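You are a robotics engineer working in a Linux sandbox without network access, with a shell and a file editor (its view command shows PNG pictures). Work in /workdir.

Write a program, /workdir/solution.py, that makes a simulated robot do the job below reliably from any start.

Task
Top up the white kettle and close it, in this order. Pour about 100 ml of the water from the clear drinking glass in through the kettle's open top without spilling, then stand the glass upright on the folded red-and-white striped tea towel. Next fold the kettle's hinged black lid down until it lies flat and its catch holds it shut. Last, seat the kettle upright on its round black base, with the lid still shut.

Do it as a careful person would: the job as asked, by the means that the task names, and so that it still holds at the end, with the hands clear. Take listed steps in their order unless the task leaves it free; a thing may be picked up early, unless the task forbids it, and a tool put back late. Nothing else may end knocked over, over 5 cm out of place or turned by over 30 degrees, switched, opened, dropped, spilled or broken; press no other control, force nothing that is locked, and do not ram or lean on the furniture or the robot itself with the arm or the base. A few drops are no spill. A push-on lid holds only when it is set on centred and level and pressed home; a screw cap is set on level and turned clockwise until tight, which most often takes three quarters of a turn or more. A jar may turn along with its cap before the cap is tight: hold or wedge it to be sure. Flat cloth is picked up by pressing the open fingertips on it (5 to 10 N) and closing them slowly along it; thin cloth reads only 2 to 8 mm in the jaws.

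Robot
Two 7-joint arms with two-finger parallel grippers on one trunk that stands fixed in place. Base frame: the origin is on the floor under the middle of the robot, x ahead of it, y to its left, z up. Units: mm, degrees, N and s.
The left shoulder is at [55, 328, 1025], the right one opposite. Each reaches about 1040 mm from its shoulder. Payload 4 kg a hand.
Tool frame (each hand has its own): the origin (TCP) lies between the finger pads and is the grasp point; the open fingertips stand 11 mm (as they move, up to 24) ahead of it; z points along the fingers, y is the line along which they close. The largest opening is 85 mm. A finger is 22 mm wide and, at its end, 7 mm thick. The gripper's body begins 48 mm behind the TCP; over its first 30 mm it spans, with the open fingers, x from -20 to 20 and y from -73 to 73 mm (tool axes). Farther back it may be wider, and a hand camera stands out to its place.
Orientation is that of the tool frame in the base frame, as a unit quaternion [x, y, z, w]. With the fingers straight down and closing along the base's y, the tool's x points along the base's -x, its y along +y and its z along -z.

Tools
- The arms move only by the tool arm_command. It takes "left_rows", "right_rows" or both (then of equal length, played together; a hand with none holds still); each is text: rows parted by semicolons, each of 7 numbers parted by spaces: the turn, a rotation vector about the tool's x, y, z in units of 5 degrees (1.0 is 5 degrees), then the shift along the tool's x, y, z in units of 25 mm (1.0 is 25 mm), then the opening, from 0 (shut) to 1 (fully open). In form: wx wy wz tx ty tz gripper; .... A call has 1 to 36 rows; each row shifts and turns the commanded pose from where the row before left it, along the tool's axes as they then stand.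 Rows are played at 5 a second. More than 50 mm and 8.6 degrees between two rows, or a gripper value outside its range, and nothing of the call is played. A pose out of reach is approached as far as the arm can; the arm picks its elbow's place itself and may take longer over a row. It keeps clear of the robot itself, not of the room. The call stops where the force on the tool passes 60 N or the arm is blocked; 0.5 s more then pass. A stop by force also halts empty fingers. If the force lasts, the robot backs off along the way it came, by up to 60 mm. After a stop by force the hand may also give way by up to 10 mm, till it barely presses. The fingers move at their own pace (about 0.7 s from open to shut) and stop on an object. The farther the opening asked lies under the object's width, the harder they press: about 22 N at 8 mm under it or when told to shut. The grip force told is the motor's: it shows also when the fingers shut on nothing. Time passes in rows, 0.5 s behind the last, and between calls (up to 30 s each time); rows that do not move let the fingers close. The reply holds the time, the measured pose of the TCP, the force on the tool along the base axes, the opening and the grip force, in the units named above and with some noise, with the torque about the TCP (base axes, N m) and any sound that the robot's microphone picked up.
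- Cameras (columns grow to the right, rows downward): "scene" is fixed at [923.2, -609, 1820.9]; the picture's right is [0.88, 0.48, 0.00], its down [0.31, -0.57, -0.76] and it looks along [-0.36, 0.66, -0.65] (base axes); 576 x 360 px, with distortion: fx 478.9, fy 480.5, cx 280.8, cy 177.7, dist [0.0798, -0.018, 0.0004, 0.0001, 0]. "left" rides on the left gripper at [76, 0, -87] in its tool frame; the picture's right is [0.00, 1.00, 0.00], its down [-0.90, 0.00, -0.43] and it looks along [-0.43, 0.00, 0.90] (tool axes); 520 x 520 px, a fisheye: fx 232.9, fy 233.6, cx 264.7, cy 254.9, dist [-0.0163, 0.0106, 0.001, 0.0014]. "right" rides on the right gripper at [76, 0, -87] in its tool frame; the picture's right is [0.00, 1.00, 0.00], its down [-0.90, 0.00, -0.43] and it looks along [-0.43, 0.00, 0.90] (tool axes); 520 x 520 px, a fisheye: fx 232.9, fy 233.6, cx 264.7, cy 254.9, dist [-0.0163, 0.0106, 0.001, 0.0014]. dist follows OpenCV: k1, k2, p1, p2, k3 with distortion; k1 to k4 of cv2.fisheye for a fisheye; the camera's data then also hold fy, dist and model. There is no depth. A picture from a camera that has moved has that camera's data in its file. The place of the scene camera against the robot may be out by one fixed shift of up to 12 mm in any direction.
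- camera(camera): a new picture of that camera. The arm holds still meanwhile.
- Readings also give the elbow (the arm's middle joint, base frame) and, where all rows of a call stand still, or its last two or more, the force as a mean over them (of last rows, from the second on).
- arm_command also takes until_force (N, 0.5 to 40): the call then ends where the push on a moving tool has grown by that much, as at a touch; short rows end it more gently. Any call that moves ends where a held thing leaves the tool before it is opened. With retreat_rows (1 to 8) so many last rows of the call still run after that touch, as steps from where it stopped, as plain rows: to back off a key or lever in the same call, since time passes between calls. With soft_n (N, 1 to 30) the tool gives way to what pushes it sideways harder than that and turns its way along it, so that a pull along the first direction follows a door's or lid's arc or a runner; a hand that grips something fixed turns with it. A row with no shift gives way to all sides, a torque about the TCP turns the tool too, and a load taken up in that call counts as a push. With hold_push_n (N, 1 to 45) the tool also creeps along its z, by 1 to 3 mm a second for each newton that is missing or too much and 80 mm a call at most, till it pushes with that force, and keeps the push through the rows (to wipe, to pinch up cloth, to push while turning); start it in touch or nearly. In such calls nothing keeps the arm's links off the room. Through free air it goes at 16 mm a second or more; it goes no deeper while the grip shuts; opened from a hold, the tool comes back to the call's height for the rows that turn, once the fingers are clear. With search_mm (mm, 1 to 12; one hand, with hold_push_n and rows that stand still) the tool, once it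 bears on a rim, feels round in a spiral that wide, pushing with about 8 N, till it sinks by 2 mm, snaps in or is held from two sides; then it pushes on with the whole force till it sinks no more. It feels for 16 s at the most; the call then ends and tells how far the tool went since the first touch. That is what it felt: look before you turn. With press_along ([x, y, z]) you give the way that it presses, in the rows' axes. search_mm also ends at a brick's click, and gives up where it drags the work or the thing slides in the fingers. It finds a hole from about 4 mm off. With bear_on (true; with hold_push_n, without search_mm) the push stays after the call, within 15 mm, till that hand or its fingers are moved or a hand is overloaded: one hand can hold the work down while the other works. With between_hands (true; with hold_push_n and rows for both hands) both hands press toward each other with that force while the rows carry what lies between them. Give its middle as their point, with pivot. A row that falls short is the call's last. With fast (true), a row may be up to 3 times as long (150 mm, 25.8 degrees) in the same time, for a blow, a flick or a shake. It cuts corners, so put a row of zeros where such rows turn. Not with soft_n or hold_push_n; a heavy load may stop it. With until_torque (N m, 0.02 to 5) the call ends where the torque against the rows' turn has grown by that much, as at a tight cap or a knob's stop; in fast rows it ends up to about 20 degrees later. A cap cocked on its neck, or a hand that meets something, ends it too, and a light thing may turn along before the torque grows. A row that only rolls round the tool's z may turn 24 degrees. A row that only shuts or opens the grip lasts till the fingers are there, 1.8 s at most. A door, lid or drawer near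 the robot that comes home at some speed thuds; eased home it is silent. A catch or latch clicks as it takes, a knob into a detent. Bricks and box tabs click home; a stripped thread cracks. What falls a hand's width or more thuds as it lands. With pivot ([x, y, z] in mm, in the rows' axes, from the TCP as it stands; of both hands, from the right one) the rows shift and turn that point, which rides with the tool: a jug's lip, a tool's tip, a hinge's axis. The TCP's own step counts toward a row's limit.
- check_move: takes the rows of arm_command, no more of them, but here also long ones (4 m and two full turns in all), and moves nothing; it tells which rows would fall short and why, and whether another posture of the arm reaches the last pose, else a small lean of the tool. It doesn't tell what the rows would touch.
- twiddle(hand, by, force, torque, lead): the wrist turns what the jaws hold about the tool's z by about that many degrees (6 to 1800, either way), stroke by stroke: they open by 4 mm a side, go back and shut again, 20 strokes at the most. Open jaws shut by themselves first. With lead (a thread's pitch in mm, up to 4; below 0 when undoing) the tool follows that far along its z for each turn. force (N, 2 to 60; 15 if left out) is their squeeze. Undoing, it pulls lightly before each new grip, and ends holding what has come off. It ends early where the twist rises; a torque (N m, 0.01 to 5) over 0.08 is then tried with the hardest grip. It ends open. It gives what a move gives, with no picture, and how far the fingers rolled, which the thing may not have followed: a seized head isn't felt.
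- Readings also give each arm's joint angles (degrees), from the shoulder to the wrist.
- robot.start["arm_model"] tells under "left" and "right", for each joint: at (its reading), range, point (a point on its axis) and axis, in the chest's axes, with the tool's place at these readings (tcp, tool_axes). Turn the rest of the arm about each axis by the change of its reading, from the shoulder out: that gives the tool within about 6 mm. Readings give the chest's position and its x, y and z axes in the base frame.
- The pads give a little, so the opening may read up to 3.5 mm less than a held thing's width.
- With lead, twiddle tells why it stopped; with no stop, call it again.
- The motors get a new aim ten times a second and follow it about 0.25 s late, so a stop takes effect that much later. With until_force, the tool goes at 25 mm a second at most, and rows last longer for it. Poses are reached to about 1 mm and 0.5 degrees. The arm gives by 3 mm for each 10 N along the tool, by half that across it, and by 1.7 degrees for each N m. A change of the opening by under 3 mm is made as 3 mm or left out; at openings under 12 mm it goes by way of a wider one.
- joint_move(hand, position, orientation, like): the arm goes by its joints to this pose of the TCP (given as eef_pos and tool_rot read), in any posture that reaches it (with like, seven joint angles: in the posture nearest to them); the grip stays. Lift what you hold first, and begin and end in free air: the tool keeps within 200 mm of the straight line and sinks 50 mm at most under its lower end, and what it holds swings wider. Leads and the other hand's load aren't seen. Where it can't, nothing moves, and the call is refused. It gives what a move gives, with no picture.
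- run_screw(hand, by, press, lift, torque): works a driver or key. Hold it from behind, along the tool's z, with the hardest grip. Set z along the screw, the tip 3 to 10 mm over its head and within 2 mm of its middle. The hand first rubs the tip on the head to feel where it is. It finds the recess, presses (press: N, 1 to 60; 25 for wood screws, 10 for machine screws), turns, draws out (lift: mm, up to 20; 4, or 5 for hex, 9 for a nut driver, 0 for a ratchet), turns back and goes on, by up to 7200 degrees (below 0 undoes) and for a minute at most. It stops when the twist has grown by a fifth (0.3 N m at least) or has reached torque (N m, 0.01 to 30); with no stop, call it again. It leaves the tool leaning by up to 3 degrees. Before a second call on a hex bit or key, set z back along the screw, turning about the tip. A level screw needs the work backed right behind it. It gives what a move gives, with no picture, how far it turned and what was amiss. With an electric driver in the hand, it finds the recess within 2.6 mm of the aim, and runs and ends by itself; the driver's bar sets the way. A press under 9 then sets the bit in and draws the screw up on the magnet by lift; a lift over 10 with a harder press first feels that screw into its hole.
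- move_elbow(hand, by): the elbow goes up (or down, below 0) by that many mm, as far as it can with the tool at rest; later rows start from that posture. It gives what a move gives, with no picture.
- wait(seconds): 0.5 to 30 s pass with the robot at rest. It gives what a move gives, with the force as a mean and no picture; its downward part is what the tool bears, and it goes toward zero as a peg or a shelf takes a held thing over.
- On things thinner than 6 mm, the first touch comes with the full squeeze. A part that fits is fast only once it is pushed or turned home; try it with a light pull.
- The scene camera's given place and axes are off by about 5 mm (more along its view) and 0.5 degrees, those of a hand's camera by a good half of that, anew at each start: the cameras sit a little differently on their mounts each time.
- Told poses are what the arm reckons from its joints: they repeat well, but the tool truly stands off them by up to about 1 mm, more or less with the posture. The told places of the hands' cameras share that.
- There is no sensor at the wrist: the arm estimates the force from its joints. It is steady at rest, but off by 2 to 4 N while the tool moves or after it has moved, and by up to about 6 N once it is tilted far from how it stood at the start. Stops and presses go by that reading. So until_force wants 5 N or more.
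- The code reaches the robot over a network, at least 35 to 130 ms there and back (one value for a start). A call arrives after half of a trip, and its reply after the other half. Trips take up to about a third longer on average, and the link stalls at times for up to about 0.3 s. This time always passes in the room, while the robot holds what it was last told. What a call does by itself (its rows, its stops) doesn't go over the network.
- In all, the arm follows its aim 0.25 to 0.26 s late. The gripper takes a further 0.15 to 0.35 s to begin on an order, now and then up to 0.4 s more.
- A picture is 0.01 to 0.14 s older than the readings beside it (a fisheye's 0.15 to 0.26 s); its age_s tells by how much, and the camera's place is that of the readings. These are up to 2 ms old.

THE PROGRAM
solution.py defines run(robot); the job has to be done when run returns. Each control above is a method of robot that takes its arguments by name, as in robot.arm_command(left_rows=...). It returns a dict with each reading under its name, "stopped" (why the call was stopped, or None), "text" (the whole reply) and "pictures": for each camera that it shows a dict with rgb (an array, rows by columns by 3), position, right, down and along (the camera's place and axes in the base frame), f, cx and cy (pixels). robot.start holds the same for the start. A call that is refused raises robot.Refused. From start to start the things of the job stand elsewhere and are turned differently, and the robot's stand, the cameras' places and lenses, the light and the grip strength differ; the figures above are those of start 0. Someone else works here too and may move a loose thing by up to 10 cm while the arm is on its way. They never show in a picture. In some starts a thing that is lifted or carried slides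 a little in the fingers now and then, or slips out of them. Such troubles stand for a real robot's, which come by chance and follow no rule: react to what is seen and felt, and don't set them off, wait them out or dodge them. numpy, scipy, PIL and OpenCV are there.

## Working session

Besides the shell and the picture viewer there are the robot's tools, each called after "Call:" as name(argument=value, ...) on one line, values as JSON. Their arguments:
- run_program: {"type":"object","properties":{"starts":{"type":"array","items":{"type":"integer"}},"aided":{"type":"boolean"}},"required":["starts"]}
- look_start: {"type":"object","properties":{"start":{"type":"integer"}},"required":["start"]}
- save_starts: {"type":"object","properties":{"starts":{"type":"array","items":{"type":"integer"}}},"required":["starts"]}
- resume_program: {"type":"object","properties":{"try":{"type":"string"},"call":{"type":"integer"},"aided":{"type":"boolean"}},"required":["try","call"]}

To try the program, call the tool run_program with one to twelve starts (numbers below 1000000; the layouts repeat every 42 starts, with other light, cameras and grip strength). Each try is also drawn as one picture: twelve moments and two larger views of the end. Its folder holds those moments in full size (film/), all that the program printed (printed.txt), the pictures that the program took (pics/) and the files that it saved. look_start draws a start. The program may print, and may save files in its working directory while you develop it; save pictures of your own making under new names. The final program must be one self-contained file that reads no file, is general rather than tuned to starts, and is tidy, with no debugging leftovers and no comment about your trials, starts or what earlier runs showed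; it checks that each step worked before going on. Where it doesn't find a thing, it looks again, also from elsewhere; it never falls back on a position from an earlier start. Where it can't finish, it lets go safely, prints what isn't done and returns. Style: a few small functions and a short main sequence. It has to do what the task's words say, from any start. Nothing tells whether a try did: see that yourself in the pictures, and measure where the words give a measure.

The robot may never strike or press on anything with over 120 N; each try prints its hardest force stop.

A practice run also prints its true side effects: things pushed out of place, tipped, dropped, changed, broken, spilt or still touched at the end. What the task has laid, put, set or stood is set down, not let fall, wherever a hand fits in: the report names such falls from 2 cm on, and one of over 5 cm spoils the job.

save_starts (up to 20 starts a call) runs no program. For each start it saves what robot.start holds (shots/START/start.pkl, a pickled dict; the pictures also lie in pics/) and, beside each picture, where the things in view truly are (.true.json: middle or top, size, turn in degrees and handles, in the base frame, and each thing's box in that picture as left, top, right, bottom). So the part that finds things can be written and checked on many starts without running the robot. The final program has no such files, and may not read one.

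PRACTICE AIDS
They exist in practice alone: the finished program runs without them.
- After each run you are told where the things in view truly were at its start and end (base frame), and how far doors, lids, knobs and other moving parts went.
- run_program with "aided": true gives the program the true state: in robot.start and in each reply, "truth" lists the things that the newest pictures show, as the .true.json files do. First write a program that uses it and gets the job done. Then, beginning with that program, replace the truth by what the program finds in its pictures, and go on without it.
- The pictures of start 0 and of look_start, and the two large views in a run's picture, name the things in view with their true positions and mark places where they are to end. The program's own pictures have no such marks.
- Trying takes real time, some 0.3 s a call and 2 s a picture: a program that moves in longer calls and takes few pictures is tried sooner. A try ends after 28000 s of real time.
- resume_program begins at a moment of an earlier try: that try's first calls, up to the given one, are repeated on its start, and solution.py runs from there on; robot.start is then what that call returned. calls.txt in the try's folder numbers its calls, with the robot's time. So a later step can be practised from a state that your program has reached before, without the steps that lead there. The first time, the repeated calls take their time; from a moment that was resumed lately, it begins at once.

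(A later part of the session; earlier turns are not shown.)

Call:
run_program(starts=[8400,8406,8408,8409,8411,8412,8413,8414,8416,8418,8419,8420])

```text
start 8400: the program ran to its end; ended at 449 s after 312 calls; force stops 0; side effects: none; picture: runs/062_start8400/film.png
truly, at the start (base frame, mm): drinking glass middle [615.0, -91.0, 956.0], turned 109.0 degrees; kettle middle [823.0, 133.0, 1008.0], turned -12.0 degrees; folded tea towel middle [562.0, 224.0, 918.0], turned 54.0 degrees; kettle lid middle [844.0, 129.0, 1166.0], turned to 81.8 degrees (shut 0.0, open 82.0)
truly, at the end (base frame, mm): drinking glass middle [563.0, 224.0, 973.0], turned 140.0 degrees; kettle middle [951.0, 326.0, 1028.0], turned 111.0 degrees; folded tea towel middle [562.0, 224.0, 918.0], turned 54.0 degrees; kettle lid middle [953.0, 299.0, 1129.0], turned to -0.0 degrees (shut 0.0, open 82.0); kettle base cord middle [1013.0, 256.0, 957.0]; kettle base middle [975.0, 296.0, 921.0], turned 18.0 degrees; kettle base plug middle [1088.0, 140.0, 1080.0], turned -90.0 degrees; top kitchen unit drawer middle [725.0, 199.0, 787.0], slid to 0.0 (shut 0.0, open 475.0); empty condensed milk tin middle [1030.0, 30.0, 951.0], turned -180.0 degrees; washing-up liquid cap middle [1008.0, -69.0, 1091.0], turned -90.0 degrees; bottle of washing-up liquid middle [1008.0, -69.0, 1002.0], turned -90.0 degrees
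truly, parts that move: kettle lid turns from 0 (shut) to 82 (open) degrees: 81.8 at the start, -0 to 81.9 on the way, -0 at the end; kettle switch turns from 0 (shut) to 14 (open) degrees: 0 at the start, 0 to 0 on the way, 0 at the end; top kitchen unit drawer slides from 0 (shut) to 475 (open) mm: 0 at the start, 0 to 0 on the way, 0 at the end; second kitchen unit drawer slides from 0 (shut) to 475 (open) mm: 0 at the start, 0 to 0 on the way, 0 at the end
l w2 unwindAbout 100 ml were poured.
 seats [-2. 12.] arrange [ 0. 55.] unwind arrange [ 0. 30.] unwind [199 click] seats [-2. 12.] lift 14 short 15 off [-4.9  5.4 22.3] [-2.3 -0.8] F2 off [ 0.5  2.1 22.2] [-3.6  0.7] F1 final [-5.1  0.6]All done.
 cpu65

start 8406: the program ran to its end; ended at 437 s after 309 calls; force stops 0; side effects: none; picture: runs/062_start8406/film.png
truly, at the start (base frame, mm): drinking glass middle [578.0, -30.0, 956.0], turned 70.0 degrees; kettle middle [781.0, 143.0, 1008.0], turned 2.0 degrees; folded tea towel middle [705.0, 362.0, 918.0], turned 129.0 degrees; kettle lid middle [803.0, 144.0, 1166.0], turned to 81.8 degrees (shut 0.0, open 82.0); kettle base top [926.0, 457.0, 927.0], turned -180.0 degrees
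truly, at the end (base frame, mm): drinking glass middle [704.0, 362.0, 973.0], turned 78.0 degrees; kettle middle [930.0, 432.0, 1024.0], turned -77.0 degrees; folded tea towel middle [705.0, 362.0, 918.0], turned 129.0 degrees; kettle lid middle [925.0, 458.0, 1126.0], turned to -0.0 degrees (shut 0.0, open 82.0); kettle base top [926.0, 457.0, 927.0], turned -180.0 degrees; kettle switch middle [841.0, 388.0, 948.0], turned to 0.0 degrees (shut 0.0, open 14.0); kettle base middle [926.0, 457.0, 921.0], turned -90.0 degrees; kettle base cord middle [1051.0, 301.0, 951.0]; top kitchen unit drawer middle [725.0, 249.0, 787.0], slid to 0.0 (shut 0.0, open 475.0); kettle base plug middle [1088.0, 190.0, 1080.0], turned -90.0 degrees; empty condensed milk tin middle [1030.0, 80.0, 951.0], turned -180.0 degrees
truly, parts that move: kettle lid turns from 0 (shut) to 82 (open) degrees: 81.8 at the start, -0 to 81.9 on the way, -0 at the end; kettle switch turns from 0 (shut) to 14 (open) degrees: 0 at the start, 0 to 0 on the way, 0 at the end; top kitchen unit drawer slides from 0 (shut) to 475 (open) mm: 0 at the start, 0 to 0 on the way, 0 at the end; second kitchen unit drawer slides from 0 (shut) to 475 (open) mm: 0 at the start, 0 to 0 on the way, 0 at the end; tap spout turns from 0 (shut) to 60 (open) degrees: 0 at the start, 0 to 0 on the way, 0 at the end
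l w2 unwindAbout 101 ml were poured.
 seats [  1. -63.] arrange [  0. -37.] unwind arrange [  0. -30.] [194 click] seats [  8. -63.] arrange [  0. -15.] unwind lift 17 short 15 off [ 2.5 -0.1 16.5] [-0.3  0.1] F7 final [-1.4  5.6]All done.
 cpu57

start 8408: the program ran to its end; ended at 549 s after 374 calls; force stops 0; side effects: none; picture: runs/062_start8408/film.png
truly, at the start (base frame, mm): drinking glass middle [676.0, 146.0, 956.0], turned -49.0 degrees; kettle middle [893.0, 94.0, 1008.0], turned 7.0 degrees; folded tea towel middle [625.0, 324.0, 918.0], turned 100.0 degrees; kettle lid middle [915.0, 97.0, 1166.0], turned to 81.8 degrees (shut 0.0, open 82.0); kettle base top [1003.0, 325.0, 927.0], turned -87.0 degrees
truly, at the end (base frame, mm): drinking glass middle [619.0, 321.0, 973.0], turned -48.0 degrees; kettle middle [950.0, 340.0, 1026.0], turned 128.0 degrees; folded tea towel middle [625.0, 324.0, 918.0], turned 100.0 degrees; kettle lid middle [961.0, 317.0, 1128.0], turned to -0.0 degrees (shut 0.0, open 82.0); kettle base middle [980.0, 318.0, 921.0], turned -14.0 degrees; kettle base cord middle [1066.0, 261.0, 960.0]; kettle base plug middle [1138.0, 140.0, 1080.0], turned -90.0 degrees; top kitchen unit drawer middle [775.0, 199.0, 787.0], slid to 0.0 (shut 0.0, open 475.0); empty condensed milk tin middle [1080.0, 30.0, 951.0], turned -180.0 degrees; washing-up liquid cap middle [1058.0, -69.0, 1091.0], turned -90.0 degrees; bottle of washing-up liquid middle [1058.0, -69.0, 1002.0], turned -90.0 degrees; second kitchen unit drawer middle [775.0, 199.0, 642.0], slid to 0.0 (shut 0.0, open 475.0)
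truly, parts that move: kettle lid turns from 0 (shut) to 82 (open) degrees: 81.8 at the start, -0 to 81.9 on the way, -0 at the end; top kitchen unit drawer slides from 0 (shut) to 475 (open) mm: 0 at the start, 0 to 0 on the way, 0 at the end; kettle switch turns from 0 (shut) to 14 (open) degrees: 0 at the start, 0 to 0 on the way, 0 at the end; second kitchen unit drawer slides from 0 (shut) to 475 (open) mm: 0 at the start, 0 to 0 on the way, 0 at the end
l w2 unwindAbout 99 ml were poured.
 draw seats [-5.  5.] arrange [60.  0.] unwind arrange [ 0. 26.] arrange [ 0. 38.] arrange [ 0. 30.] [263 click] seats [-5.  5.] lift 14 short 30 off [-3.1 -0.  17. ] [-3.3 -0.8] F0 final [-5.1 -0.3]All done.
 cpu88

start 8409: the program ran to its end; ended at 638 s after 467 calls; force stops 0; side effects: none; picture: runs/062_start8409/film.png
truly, at the start (base frame, mm): drinking glass middle [673.0, -64.0, 956.0], turned 83.0 degrees; kettle middle [679.0, 100.0, 1008.0], turned -168.0 degrees; folded tea towel middle [612.0, 430.0, 918.0], turned -6.0 degrees; kettle lid middle [658.0, 95.0, 1166.0], turned to 81.8 degrees (shut 0.0, open 82.0); kettle base top [913.0, 342.0, 927.0], turned 4.0 degrees; kettle switch middle [636.0, 189.0, 932.0], turned to 0.0 degrees (shut 0.0, open 14.0)
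truly, at the end (base frame, mm): drinking glass middle [590.0, 427.0, 973.0], turned 134.0 degrees; kettle middle [930.0, 296.0, 1029.0], turned -101.0 degrees; folded tea towel middle [589.0, 423.0, 918.0], turned 7.0 degrees; kettle lid middle [939.0, 327.0, 1128.0], turned to -0.0 degrees (shut 0.0, open 82.0); kettle switch middle [828.0, 288.0, 956.0], turned to 0.0 degrees (shut 0.0, open 14.0); kettle base cord middle [965.0, 256.0, 957.0]; kettle base middle [932.0, 324.0, 921.0], turned 91.0 degrees; kettle base plug middle [1088.0, 190.0, 1080.0], turned -90.0 degrees; top kitchen unit drawer middle [725.0, 249.0, 787.0], slid to 0.0 (shut 0.0, open 475.0); empty condensed milk tin middle [1030.0, 80.0, 951.0], turned -180.0 degrees; washing-up liquid cap middle [1008.0, -19.0, 1091.0], turned -90.0 degrees; bottle of washing-up liquid middle [1008.0, -19.0, 1002.0], turned -90.0 degrees; second kitchen unit drawer middle [725.0, 249.0, 642.0], slid to 0.0 (shut 0.0, open 475.0)
truly, parts that move: kettle lid turns from 0 (shut) to 82 (open) degrees: 81.8 at the start, -0 to 82 on the way, -0 at the end; kettle switch turns from 0 (shut) to 14 (open) degrees: 0 at the start, 0 to 0 on the way, 0 at the end; top kitchen unit drawer slides from 0 (shut) to 475 (open) mm: 0 at the start, 0 to 0 on the way, 0 at the end; second kitchen unit drawer slides from 0 (shut) to 475 (open) mm: 0 at the start, 0 to 0 on the way, 0 at the end
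l w2 arrange [  0. -38.] arrange [  0. -45.] unwindAbout 100 ml were poured.
 seats [20. 20.] [196 click] seats [20. 20.] lift 13 short 0Trouble: the kettle has slipped from the hand.
 MOVED60 ke 123 seats [20. 20.] arrange [60. -0.] arrange [60.  0.] MOVED70 ke 16 arrange [ 0. 30.] arrange [ 0. 30.] lift 15 short 0 off [-4.9  0.4 22.1] [-0.6 -0.3] F0 final [-5.7 -6.1] seats [12. 20.] lift 13 off [ 0.5  2.7 20.1] [0.8 1.4] F2 final [ 0.4 -0.7]All done.
 cpu87

start 8411: the program ran to its end; ended at 282 s after 213 calls; force stops 0; side effects: none; picture: runs/062_start8411/film.png
truly, at the start (base frame, mm): drinking glass middle [670.0, -66.0, 956.0], turned 63.0 degrees; kettle middle [840.0, 53.0, 1008.0], turned 97.0 degrees; folded tea towel middle [556.0, 152.0, 918.0], turned 6.0 degrees; kettle lid middle [837.0, 75.0, 1166.0], turned to 81.8 degrees (shut 0.0, open 82.0); kettle base top [880.0, 346.0, 927.0], turned 89.0 degrees
truly, at the end (base frame, mm): drinking glass middle [556.0, 149.0, 973.0], turned 73.0 degrees; kettle middle [857.0, 364.0, 1024.0], turned 137.0 degrees; folded tea towel middle [556.0, 152.0, 918.0], turned 6.0 degrees; kettle lid middle [877.0, 345.0, 1125.0], turned to -0.0 degrees (shut 0.0, open 82.0); kettle base top [880.0, 346.0, 927.0], turned 89.0 degrees; kettle base middle [880.0, 346.0, 921.0], turned 179.0 degrees; kettle base cord middle [957.0, 176.0, 968.0]; top kitchen unit drawer middle [725.0, 199.0, 787.0], slid to 0.0 (shut 0.0, open 475.0); kettle base plug middle [1088.0, 140.0, 1080.0], turned -90.0 degrees; empty condensed milk tin middle [1030.0, 30.0, 951.0], turned -180.0 degrees; washing-up liquid cap middle [1008.0, -69.0, 1091.0], turned -90.0 degrees; bottle of washing-up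 liquid middle [1008.0, -69.0, 1002.0], turned -90.0 degrees; second kitchen unit drawer middle [725.0, 199.0, 642.0], slid to 0.0 (shut 0.0, open 475.0)
truly, parts that move: kettle lid turns from 0 (shut) to 82 (open) degrees: 81.8 at the start, -0 to 81.9 on the way, -0 at the end; kettle switch turns from 0 (shut) to 14 (open) degrees: 0 at the start, 0 to 0 on the way, 0 at the end; top kitchen unit drawer slides from 0 (shut) to 475 (open) mm: 0 at the start, 0 to 0 on the way, 0 at the end; second kitchen unit drawer slides from 0 (shut) to 475 (open) mm: 0 at the start, 0 to 0 on the way, 0 at the end; tap spout turns from 0 (shut) to 60 (open) degrees: 0 at the start, 0 to 0 on the way, 0 at the end
l w2 unwindAbout 104 ml were poured.
 seats [20. 20.] arrange [ 0. 15.] [138 click] seats [20. 20.] lift 15 short 0 off [ 2.  -0.5 18.8] [-0.9  0.4] F1 final [ 0.  -2.6]All done.
 cpu34

start 8412: the program ran to its end; ended at 552 s after 387 calls; force stops 0; side effects: none; picture: runs/062_start8412/film.png
truly, at the start (base frame, mm): drinking glass middle [574.0, 56.0, 956.0], turned 51.0 degrees; kettle middle [821.0, 60.0, 1008.0], turned 92.0 degrees; folded tea towel middle [557.0, 337.0, 918.0], turned -164.0 degrees; kettle lid middle [819.0, 82.0, 1166.0], turned to 81.8 degrees (shut 0.0, open 82.0); kettle base top [910.0, 306.0, 927.0], turned -82.0 degrees
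truly, at the end (base frame, mm): drinking glass middle [560.0, 336.0, 973.0], turned 57.0 degrees; kettle middle [940.0, 328.0, 1027.0], turned 114.0 degrees; folded tea towel middle [557.0, 337.0, 918.0], turned -164.0 degrees; kettle lid middle [946.0, 301.0, 1128.0], turned to -0.0 degrees (shut 0.0, open 82.0); kettle base middle [958.0, 297.0, 921.0], turned 2.0 degrees; kettle base cord middle [1032.0, 252.0, 954.0]; kettle switch middle [1022.0, 390.0, 956.0], turned to 0.0 degrees (shut 0.0, open 14.0); kettle base plug middle [1088.0, 140.0, 1080.0], turned -90.0 degrees; top kitchen unit drawer middle [725.0, 199.0, 787.0], slid to 0.0 (shut 0.0, open 475.0); empty condensed milk tin middle [1030.0, 30.0, 951.0], turned -180.0 degrees; bottle of washing-up liquid middle [1008.0, -69.0, 1002.0], turned -90.0 degrees
truly, parts that move: kettle lid turns from 0 (shut) to 82 (open) degrees: 81.8 at the start, -0 to 81.8 on the way, -0 at the end; top kitchen unit drawer slides from 0 (shut) to 475 (open) mm: 0 at the start, 0 to 0 on the way, 0 at the end; kettle switch turns from 0 (shut) to 14 (open) degrees: 0 at the start, 0 to 0 on the way, 0 at the end; second kitchen unit drawer slides from 0 (shut) to 475 (open) mm: 0 at the start, 0 to 0 on the way, 0 at the end; tap spout turns from 0 (shut) to 60 (open) degrees: 0 at the start, 0 to 0 on the way, 0 at the end
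l w2 unwindAbout 100 ml were poured.
 seats [20. 20.] [122 click] seats [20. 20.] lift 14 short 0 off [-0.6  4.1 21. ] [-3.2 -1.5] F2 off [-8.5 29.  17. ] [ 0.6 -2. ] F-6 off [-3.3 15.3 20.2] [-1.8 -3.7] F-8 off [-0.9 18.2 20.4] [-1.7 -4.2] F-8 final [-3. 19.] seats [-2. 12.] lift 17 off [ 4.6  1.6 22.7] [-2.2 -0.2] F4 off [ 4.   3.1 21.1] [-2.8 -0.9] F-1 off [ 2.6 -5.4 24. ] [-3.8  1.3] F10 off [ 6.7  6.  20.3] [-3.  -1.6] F-2 final [5.5 8.9] seats [-2. 12.] lift 13 off [ 5.3  1.5 25.4] [-1.7 -0.3] F16 off [ 0.7  1.  24. ] [-1.1  0.1] F9 final [0.2 5. ]All done.
 cpu96

start 8413: the program ran to its end; ended at 502 s after 353 calls; force stops 0; side effects: none; picture: runs/062_start8413/film.png
truly, at the start (base frame, mm): drinking glass middle [656.0, -9.0, 956.0], turned 131.0 degrees; kettle middle [862.0, -67.0, 1008.0], turned -100.0 degrees; folded tea towel middle [606.0, 317.0, 918.0], turned 131.0 degrees; kettle lid middle [859.0, -88.0, 1166.0], turned to 81.8 degrees (shut 0.0, open 82.0); kettle base top [889.0, 242.0, 927.0], turned 120.0 degrees
truly, at the end (base frame, mm): drinking glass middle [605.0, 317.0, 973.0], turned 136.0 degrees; kettle middle [870.0, 270.0, 1024.0], turned 117.0 degrees; folded tea towel middle [606.0, 317.0, 918.0], turned 131.0 degrees; kettle lid middle [882.0, 245.0, 1125.0], turned to -0.0 degrees (shut 0.0, open 82.0); kettle base middle [889.0, 242.0, 921.0], turned -150.0 degrees; kettle base cord middle [998.0, 105.0, 958.0]; top kitchen unit drawer middle [725.0, 199.0, 787.0], slid to 0.0 (shut 0.0, open 475.0); kettle base plug middle [1088.0, 140.0, 1080.0], turned -90.0 degrees; empty condensed milk tin middle [1030.0, 30.0, 951.0], turned -180.0 degrees; washing-up liquid cap middle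 [1008.0, -69.0, 1091.0], turned -90.0 degrees; bottle of washing-up liquid middle [1008.0, -69.0, 1002.0], turned -90.0 degrees; second kitchen unit drawer middle [725.0, 199.0, 642.0], slid to 0.0 (shut 0.0, open 475.0)
truly, parts that move: kettle lid turns from 0 (shut) to 82 (open) degrees: 81.8 at the start, -0 to 81.9 on the way, -0 at the end; kettle switch turns from 0 (shut) to 14 (open) degrees: 0 at the start, 0 to 0 on the way, 0 at the end; top kitchen unit drawer slides from 0 (shut) to 475 (open) mm: 0 at the start, 0 to 0 on the way, 0 at the end; second kitchen unit drawer slides from 0 (shut) to 475 (open) mm: 0 at the start, 0 to 0 on the way, 0 at the end; tap spout turns from 0 (shut) to 60 (open) degrees: 0 at the start, 0 to 0 on the way, 0 at the end; tap lever turns from 0 (shut) to 40 (open) degrees: -0 at the start, -0 to -0 on the way, -0 at the end
l w2 unwindAbout 94 ml were poured.
 MOVED32 ti 38 seats [20. 20.] arrange [  0. -45.] arrange [  0. -45.] arrange [60. -0.] arrange [  0. -45.] MOVED52 ti 51 [271 click] seats [20. 20.] lift 16 short 0 off [ 2.8  1.4 19.8] [-0.8  0.3] F1 final [-4.7 -1.2]All done.
 cpu54

start 8414: the program ran to its end; ended at 109 s after 47 calls; force stops 0; side effects: none; picture: runs/062_start8414/film.png
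truly, at the start (base frame, mm): drinking glass middle [520.0, 121.0, 956.0], turned 122.0 degrees; kettle middle [780.0, 72.0, 1008.0], turned 121.0 degrees; folded tea towel middle [587.0, 340.0, 918.0], turned -117.0 degrees; kettle lid middle [768.0, 90.0, 1166.0], turned to 81.8 degrees (shut 0.0, open 82.0); kettle base top [953.0, 375.0, 927.0], turned -3.0 degrees
truly, at the end (base frame, mm): drinking glass middle [520.0, 121.0, 956.0], turned 122.0 degrees; kettle middle [780.0, 72.0, 1008.0], turned 121.0 degrees; folded tea towel middle [587.0, 340.0, 918.0], turned -117.0 degrees; kettle lid middle [768.0, 90.0, 1166.0], turned to 81.8 degrees (shut 0.0, open 82.0); kettle base top [953.0, 375.0, 927.0], turned -3.0 degrees; top kitchen unit drawer middle [725.0, 249.0, 787.0], slid to 0.0 (shut 0.0, open 475.0); kettle switch middle [850.0, 143.0, 932.0], turned to 0.0 degrees (shut 0.0, open 14.0); kettle base cord middle [975.0, 289.0, 971.0]; kettle base middle [953.0, 375.0, 921.0], turned 87.0 degrees
truly, parts that move: kettle lid turns from 0 (shut) to 82 (open) degrees: 81.8 at the start, 81.8 to 81.8 on the way, 81.8 at the end; kettle switch turns from 0 (shut) to 14 (open) degrees: 0 at the start, 0 to 0 on the way, 0 at the end; top kitchen unit drawer slides from 0 (shut) to 475 (open) mm: 0 at the start, 0 to 0 on the way, 0 at the end; tap spout turns from 0 (shut) to 60 (open) degrees: 0 at the start, 0 to 0 on the way, 0 at the end
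 again again again againTrouble: not all things can be found.
Not done: pouring the water, standing the glass on the towel, shutting the lid, seating the kettle on its base.
 cpu49

start 8416: the program ran to its end; ended at 398 s after 258 calls; force stops 0; side effects: none; picture: runs/062_start8416/film.png
truly, at the start (base frame, mm): drinking glass middle [595.0, 43.0, 956.0], turned -58.0 degrees; kettle middle [865.0, 145.0, 1008.0], turned -98.0 degrees; folded tea towel middle [611.0, 413.0, 918.0], turned 164.0 degrees; kettle lid middle [862.0, 123.0, 1166.0], turned to 81.8 degrees (shut 0.0, open 82.0); kettle base top [895.0, 386.0, 927.0], turned 81.0 degrees
truly, at the end (base frame, mm): drinking glass middle [619.0, 417.0, 973.0], turned -39.0 degrees; kettle middle [887.0, 352.0, 1024.0], turned -99.0 degrees; folded tea towel middle [611.0, 413.0, 918.0], turned 164.0 degrees; kettle lid middle [891.0, 379.0, 1125.0], turned to -0.0 degrees (shut 0.0, open 82.0); kettle base top [895.0, 386.0, 927.0], turned 81.0 degrees; kettle switch middle [788.0, 343.0, 948.0], turned to 0.0 degrees (shut 0.0, open 14.0); kettle base middle [895.0, 386.0, 921.0], turned 171.0 degrees; kettle base cord middle [956.0, 227.0, 973.0]; top kitchen unit drawer middle [725.0, 249.0, 787.0], slid to 0.0 (shut 0.0, open 475.0); kettle base plug middle [1088.0, 190.0, 1080.0], turned -90.0 degrees; empty condensed milk tin middle [1030.0, 80.0, 951.0], turned -180.0 degrees; washing-up liquid cap middle [1008.0, -19.0, 1091.0], turned -90.0 degrees; bottle of washing-up liquid middle [1008.0, -19.0, 1002.0], turned -90.0 degrees; second kitchen unit drawer middle [725.0, 249.0, 642.0], slid to 0.0 (shut 0.0, open 475.0)
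truly, parts that move: kettle lid turns from 0 (shut) to 82 (open) degrees: 81.8 at the start, -0 to 81.8 on the way, -0 at the end; kettle switch turns from 0 (shut) to 14 (open) degrees: 0 at the start, 0 to 0 on the way, 0 at the end; top kitchen unit drawer slides from 0 (shut) to 475 (open) mm: 0 at the start, 0 to 0 on the way, 0 at the end; second kitchen unit drawer slides from 0 (shut) to 475 (open) mm: 0 at the start, 0 to 0 on the way, 0 at the end; tap spout turns from 0 (shut) to 60 (open) degrees: 0 at the start, 0 to 0 on the way, 0 at the end
 againl w2 unwind MOVED10 ti 45 MOVED12 ti 55 MOVED14 ti 55 MOVED16 ti 55 MOVED18 ti 55Trouble: the glass does not stay in its place.
 MOVED20 ti 55About 99 ml were poured.
 seats [20. 20.] [178 click] seats [20. 20.] lift 15 short 0 off [ 0.1 -4.  16.6] [-0.5 -0.3] F7 final [-0.6 -0.1]All done.
 cpu112

start 8418: the program ran to its end; ended at 302 s after 221 calls; force stops 0; side effects: none; picture: runs/062_start8418/film.png
truly, at the start (base frame, mm): drinking glass middle [518.0, -46.0, 956.0], turned 11.0 degrees; kettle middle [768.0, -11.0, 1008.0], turned -140.0 degrees; folded tea towel middle [693.0, 315.0, 918.0], turned -62.0 degrees; kettle lid middle [752.0, -26.0, 1166.0], turned to 81.8 degrees (shut 0.0, open 82.0); kettle base top [928.0, 339.0, 927.0], turned -180.0 degrees
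truly, at the end (base frame, mm): drinking glass middle [693.0, 316.0, 973.0], turned 8.0 degrees; kettle middle [923.0, 312.0, 1024.0], turned -98.0 degrees; folded tea towel middle [693.0, 315.0, 918.0], turned -62.0 degrees; kettle lid middle [927.0, 339.0, 1125.0], turned to -0.0 degrees (shut 0.0, open 82.0); kettle switch middle [824.0, 301.0, 948.0], turned to 0.0 degrees (shut 0.0, open 14.0); kettle base middle [928.0, 339.0, 921.0], turned -90.0 degrees; top kitchen unit drawer middle [725.0, 199.0, 787.0], slid to 0.0 (shut 0.0, open 475.0); kettle base cord middle [1052.0, 198.0, 942.0]; kettle base plug middle [1088.0, 140.0, 1080.0], turned -90.0 degrees; empty condensed milk tin middle [1030.0, 30.0, 951.0], turned -180.0 degrees; washing-up liquid cap middle [1008.0, -69.0, 1091.0], turned -90.0 degrees; bottle of washing-up liquid middle [1008.0, -69.0, 1002.0], turned -90.0 degrees; second kitchen unit drawer middle [725.0, 199.0, 642.0], slid to 0.0 (shut 0.0, open 475.0)
truly, parts that move: kettle lid turns from 0 (shut) to 82 (open) degrees: 81.8 at the start, -0 to 81.8 on the way, -0 at the end; kettle switch turns from 0 (shut) to 14 (open) degrees: 0 at the start, 0 to 0 on the way, 0 at the end; top kitchen unit drawer slides from 0 (shut) to 475 (open) mm: 0 at the start, 0 to 0 on the way, 0 at the end; second kitchen unit drawer slides from 0 (shut) to 475 (open) mm: 0 at the start, 0 to 0 on the way, 0 at the end; tap spout turns from 0 (shut) to 60 (open) degrees: 0 at the start, 0 to 0 on the way, 0 at the end
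l w2 unwindAbout 103 ml were poured.
 seats [12. 17.] [139 click] seats [12. 17.] lift 14 short 0 off [ 1.   0.6 17.2] [-0.4 -0.3] F9 final [-0.6  3. ]All done.
 cpu31

start 8419: the program ran to its end; ended at 414 s after 289 calls; force stops 0; side effects: none; picture: runs/062_start8419/film.png
truly, at the start (base frame, mm): drinking glass middle [583.0, -50.0, 956.0], turned -73.0 degrees; kettle middle [862.0, 134.0, 1008.0], turned 179.0 degrees; folded tea towel middle [613.0, 432.0, 918.0], turned -84.0 degrees; kettle lid middle [840.0, 134.0, 1166.0], turned to 81.8 degrees (shut 0.0, open 82.0); kettle base top [866.0, 367.0, 927.0], turned 97.0 degrees
truly, at the end (base frame, mm): drinking glass middle [613.0, 429.0, 973.0], turned -15.0 degrees; kettle middle [855.0, 336.0, 1024.0], turned -107.0 degrees; folded tea towel middle [613.0, 432.0, 918.0], turned -84.0 degrees; kettle lid middle [864.0, 363.0, 1125.0], turned to -0.0 degrees (shut 0.0, open 82.0); kettle base top [866.0, 367.0, 927.0], turned 97.0 degrees; kettle switch middle [756.0, 341.0, 948.0], turned to 0.0 degrees (shut 0.0, open 14.0); kettle base middle [866.0, 367.0, 921.0], turned -173.0 degrees; kettle base cord middle [958.0, 207.0, 968.0]; top kitchen unit drawer middle [725.0, 249.0, 787.0], slid to 0.0 (shut 0.0, open 475.0); kettle base plug middle [1088.0, 190.0, 1080.0], turned -90.0 degrees; empty condensed milk tin middle [1030.0, 80.0, 951.0], turned -180.0 degrees; washing-up liquid cap middle [1008.0, -19.0, 1091.0], turned -90.0 degrees; bottle of washing-up liquid middle [1008.0, -19.0, 1002.0], turned -90.0 degrees; second kitchen unit drawer middle [725.0, 249.0, 642.0], slid to 0.0 (shut 0.0, open 475.0)
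truly, parts that move: kettle lid turns from 0 (shut) to 82 (open) degrees: 81.8 at the start, -0 to 82 on the way, -0 at the end; kettle switch turns from 0 (shut) to 14 (open) degrees: 0 at the start, 0 to 0 on the way, 0 at the end; top kitchen unit drawer slides from 0 (shut) to 475 (open) mm: 0 at the start, 0 to 0 on the way, 0 at the end; tap spout turns from 0 (shut) to 60 (open) degrees: 0 at the start, 0 to 0 on the way, 0 at the end; second kitchen unit drawer slides from 0 (shut) to 475 (open) mm: 0 at the start, 0 to 0 on the way, 0 at the end
 againl w2 arrange [ 0. 38.] arrange [ 0. 30.] unwindAbout 100 ml were poured.
 seats [20. 20.] [203 click] seats [20. 20.] lift 14 short 0 off [-2.2 -2.9 14.5] [-0.1 -0.4] F11 final [-2.5  0.6]All done.
 cpu51

start 8420: the program ran to its end; ended at 304 s after 218 calls; force stops 0; side effects: none; picture: runs/062_start8420/film.png
truly, at the start (base frame, mm): drinking glass middle [519.0, 1.0, 956.0], turned -90.0 degrees; kettle middle [728.0, -64.0, 1008.0], turned -126.0 degrees; folded tea towel middle [604.0, 387.0, 918.0], turned 52.0 degrees; kettle lid middle [716.0, -82.0, 1166.0], turned to 81.8 degrees (shut 0.0, open 82.0); kettle base top [891.0, 343.0, 927.0], turned 148.0 degrees
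truly, at the end (base frame, mm): drinking glass middle [603.0, 385.0, 973.0], turned -83.0 degrees; kettle middle [878.0, 317.0, 1024.0], turned -112.0 degrees; folded tea towel middle [604.0, 387.0, 918.0], turned 52.0 degrees; kettle lid middle [889.0, 343.0, 1125.0], turned to -0.0 degrees (shut 0.0, open 82.0); kettle base top [891.0, 343.0, 927.0], turned 148.0 degrees; kettle switch middle [780.0, 331.0, 948.0], turned to 0.0 degrees (shut 0.0, open 14.0); kettle base middle [891.0, 343.0, 921.0], turned -122.0 degrees; top kitchen unit drawer middle [725.0, 199.0, 787.0], slid to 0.0 (shut 0.0, open 475.0); kettle base cord middle [1018.0, 172.0, 943.0]; kettle base plug middle [1088.0, 140.0, 1080.0], turned -90.0 degrees; empty condensed milk tin middle [1030.0, 30.0, 951.0], turned -180.0 degrees; second kitchen unit drawer middle [725.0, 199.0, 642.0], slid to 0.0 (shut 0.0, open 475.0); washing-up liquid cap middle [1008.0, -69.0, 1091.0], turned -90.0 degrees
truly, parts that move: kettle lid turns from 0 (shut) to 82 (open) degrees: 81.8 at the start, -0 to 81.8 on the way, -0 at the end; kettle switch turns from 0 (shut) to 14 (open) degrees: 0 at the start, 0 to 0 on the way, 0 at the end; top kitchen unit drawer slides from 0 (shut) to 475 (open) mm: 0 at the start, 0 to 0 on the way, 0 at the end; second kitchen unit drawer slides from 0 (shut) to 475 (open) mm: 0 at the start, 0 to 0 on the way, 0 at the end; tap spout turns from 0 (shut) to 60 (open) degrees: 0 at the start, 0 to 0 on the way, 0 at the end
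l w2 unwindAbout 100 ml were poured.
 seats [20. 20.] [137 click] seats [20. 20.] lift 15 short 0 off [ 1.6  0.8 16.4] [-0.6 -0.4] F9 final [-0.4  3.9]All done.
 cpu38
```

```bash
cd /workdir; ls; ls dev; wc -l dev/p*.py; ls -d tries/* 2>/dev/null | tail -20
```

```text
__pycache__
dev
pics
runs
shots
solution.py
start0
a1.py
a10.py
a11.py
a12.py
a13.py
a14.py
a2.py
a3.py
a4.py
a5.py
a6.py
a7.py
a8.py
a9.py
aid.py
b1.py
b10.py
b2.py
b3.py
b4.py
b5.py
b6.py
b7.py
b8.py
b9.py
base.py
bf.pkl
bs.pkl
c1.py
c10.py
c11.py
c12.py
c13.py
c14.py
c2.py
c3.py
c3b.py
c4.py
c5.py
c6.py
c7.py
c8.py
c9.py
c9s.py
dbg.py
dbg2.py
dbg3.py
dbg4.py
devw.py
ds.py
e1.py
e10.py
e2.py
e3.py
e4.py
e5.py
e6.py
e7.py
e8.py
e9.py
ed.py
fail5.pkl
fin.pkl
g1.py
h1.py
h10.py
h11.py
h12.py
h13.py
h14.py
h15.py
h15_0.pkl
h15_1.pkl
h15b.py
h16.py
h16b.py
h17.py
h1_0.txt
h1_1.txt
h2.py
h3.py
h4.py
h5.py
h6.py
h7.py
h8.py
h8_0.pkl
h8_1.pkl
h9.py
hang.py
hang2.py
k0.pkl
k1.pkl
k1.py
k2.py
k3.py
k4.py
kin.py
kr.pkl
ld.py
lk.py
loc0.pkl
loc1.pkl
m0.png
m1.png
m2.png
m3.png
m4.png
mk1.py
mka.sh
mont.py
mv.pkl
mv.py
mv2.py
mv3.py
mv4.py
o1.txt
o2.txt
ov.py
p1.py
p1_c10.py
p1_c11.py
p1_old.py
p2a.py
p2a_old.py
p2b.py
p2b_old.py
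p2c.py
p2c_c10.py
p2c_c11.py
p2c_region.py
p2d.py
p2d_c11.py
p3.py
p3_c10.py
p3_old.py
p4.py
p4_c10.py
p4_c11.py
p4_c5.py
p4_old.py
pv.py
q.py
r1.png
r1.py
r2.py
r3.py
s1.py
s2.py
s3.py
show.py
sim.py
simall.sh
sl.py
slides.py
t1.py
t10.py
t11.py
t12.py
t13.py
t2.py
t3.py
t4.py
t5.py
t6.py
t7.py
t8.py
t9.py
tab.py
tab2.py
tau2.py
tau3.py
tow.pkl
tr.py
trk
u1.py
u2.py
u3.py
util.py
v.png
v1.py
v2.png
v2.py
w1.py
w2.py
w3.py
w4.py
w5.py
wh.py
x1.py
x10.py
x11.py
x12.py
x2.py
x3.py
x4.py
x5.py
x6.py
x7.py
x8.py
x9.py
xr.py
z1.py
z2.py
z3.py
z4.py
z5.py
z6.py
z7.py
z8.py
   315 dev/p1.py
   297 dev/p1_c10.py
   312 dev/p1_c11.py
   243 dev/p1_old.py
    71 dev/p2a.py
    55 dev/p2a_old.py
    77 dev/p2b.py
    58 dev/p2b_old.py
   178 dev/p2c.py
   170 dev/p2c_c10.py
   170 dev/p2c_c11.py
   140 dev/p2c_region.py
   157 dev/p2d.py
   144 dev/p2d_c11.py
   392 dev/p3.py
   361 dev/p3_c10.py
   316 dev/p3_old.py
   436 dev/p4.py
   418 dev/p4_c10.py
   428 dev/p4_c11.py
   228 dev/p4_c5.py
   220 dev/p4_old.py
     6 dev/pv.py
  5192 total
```

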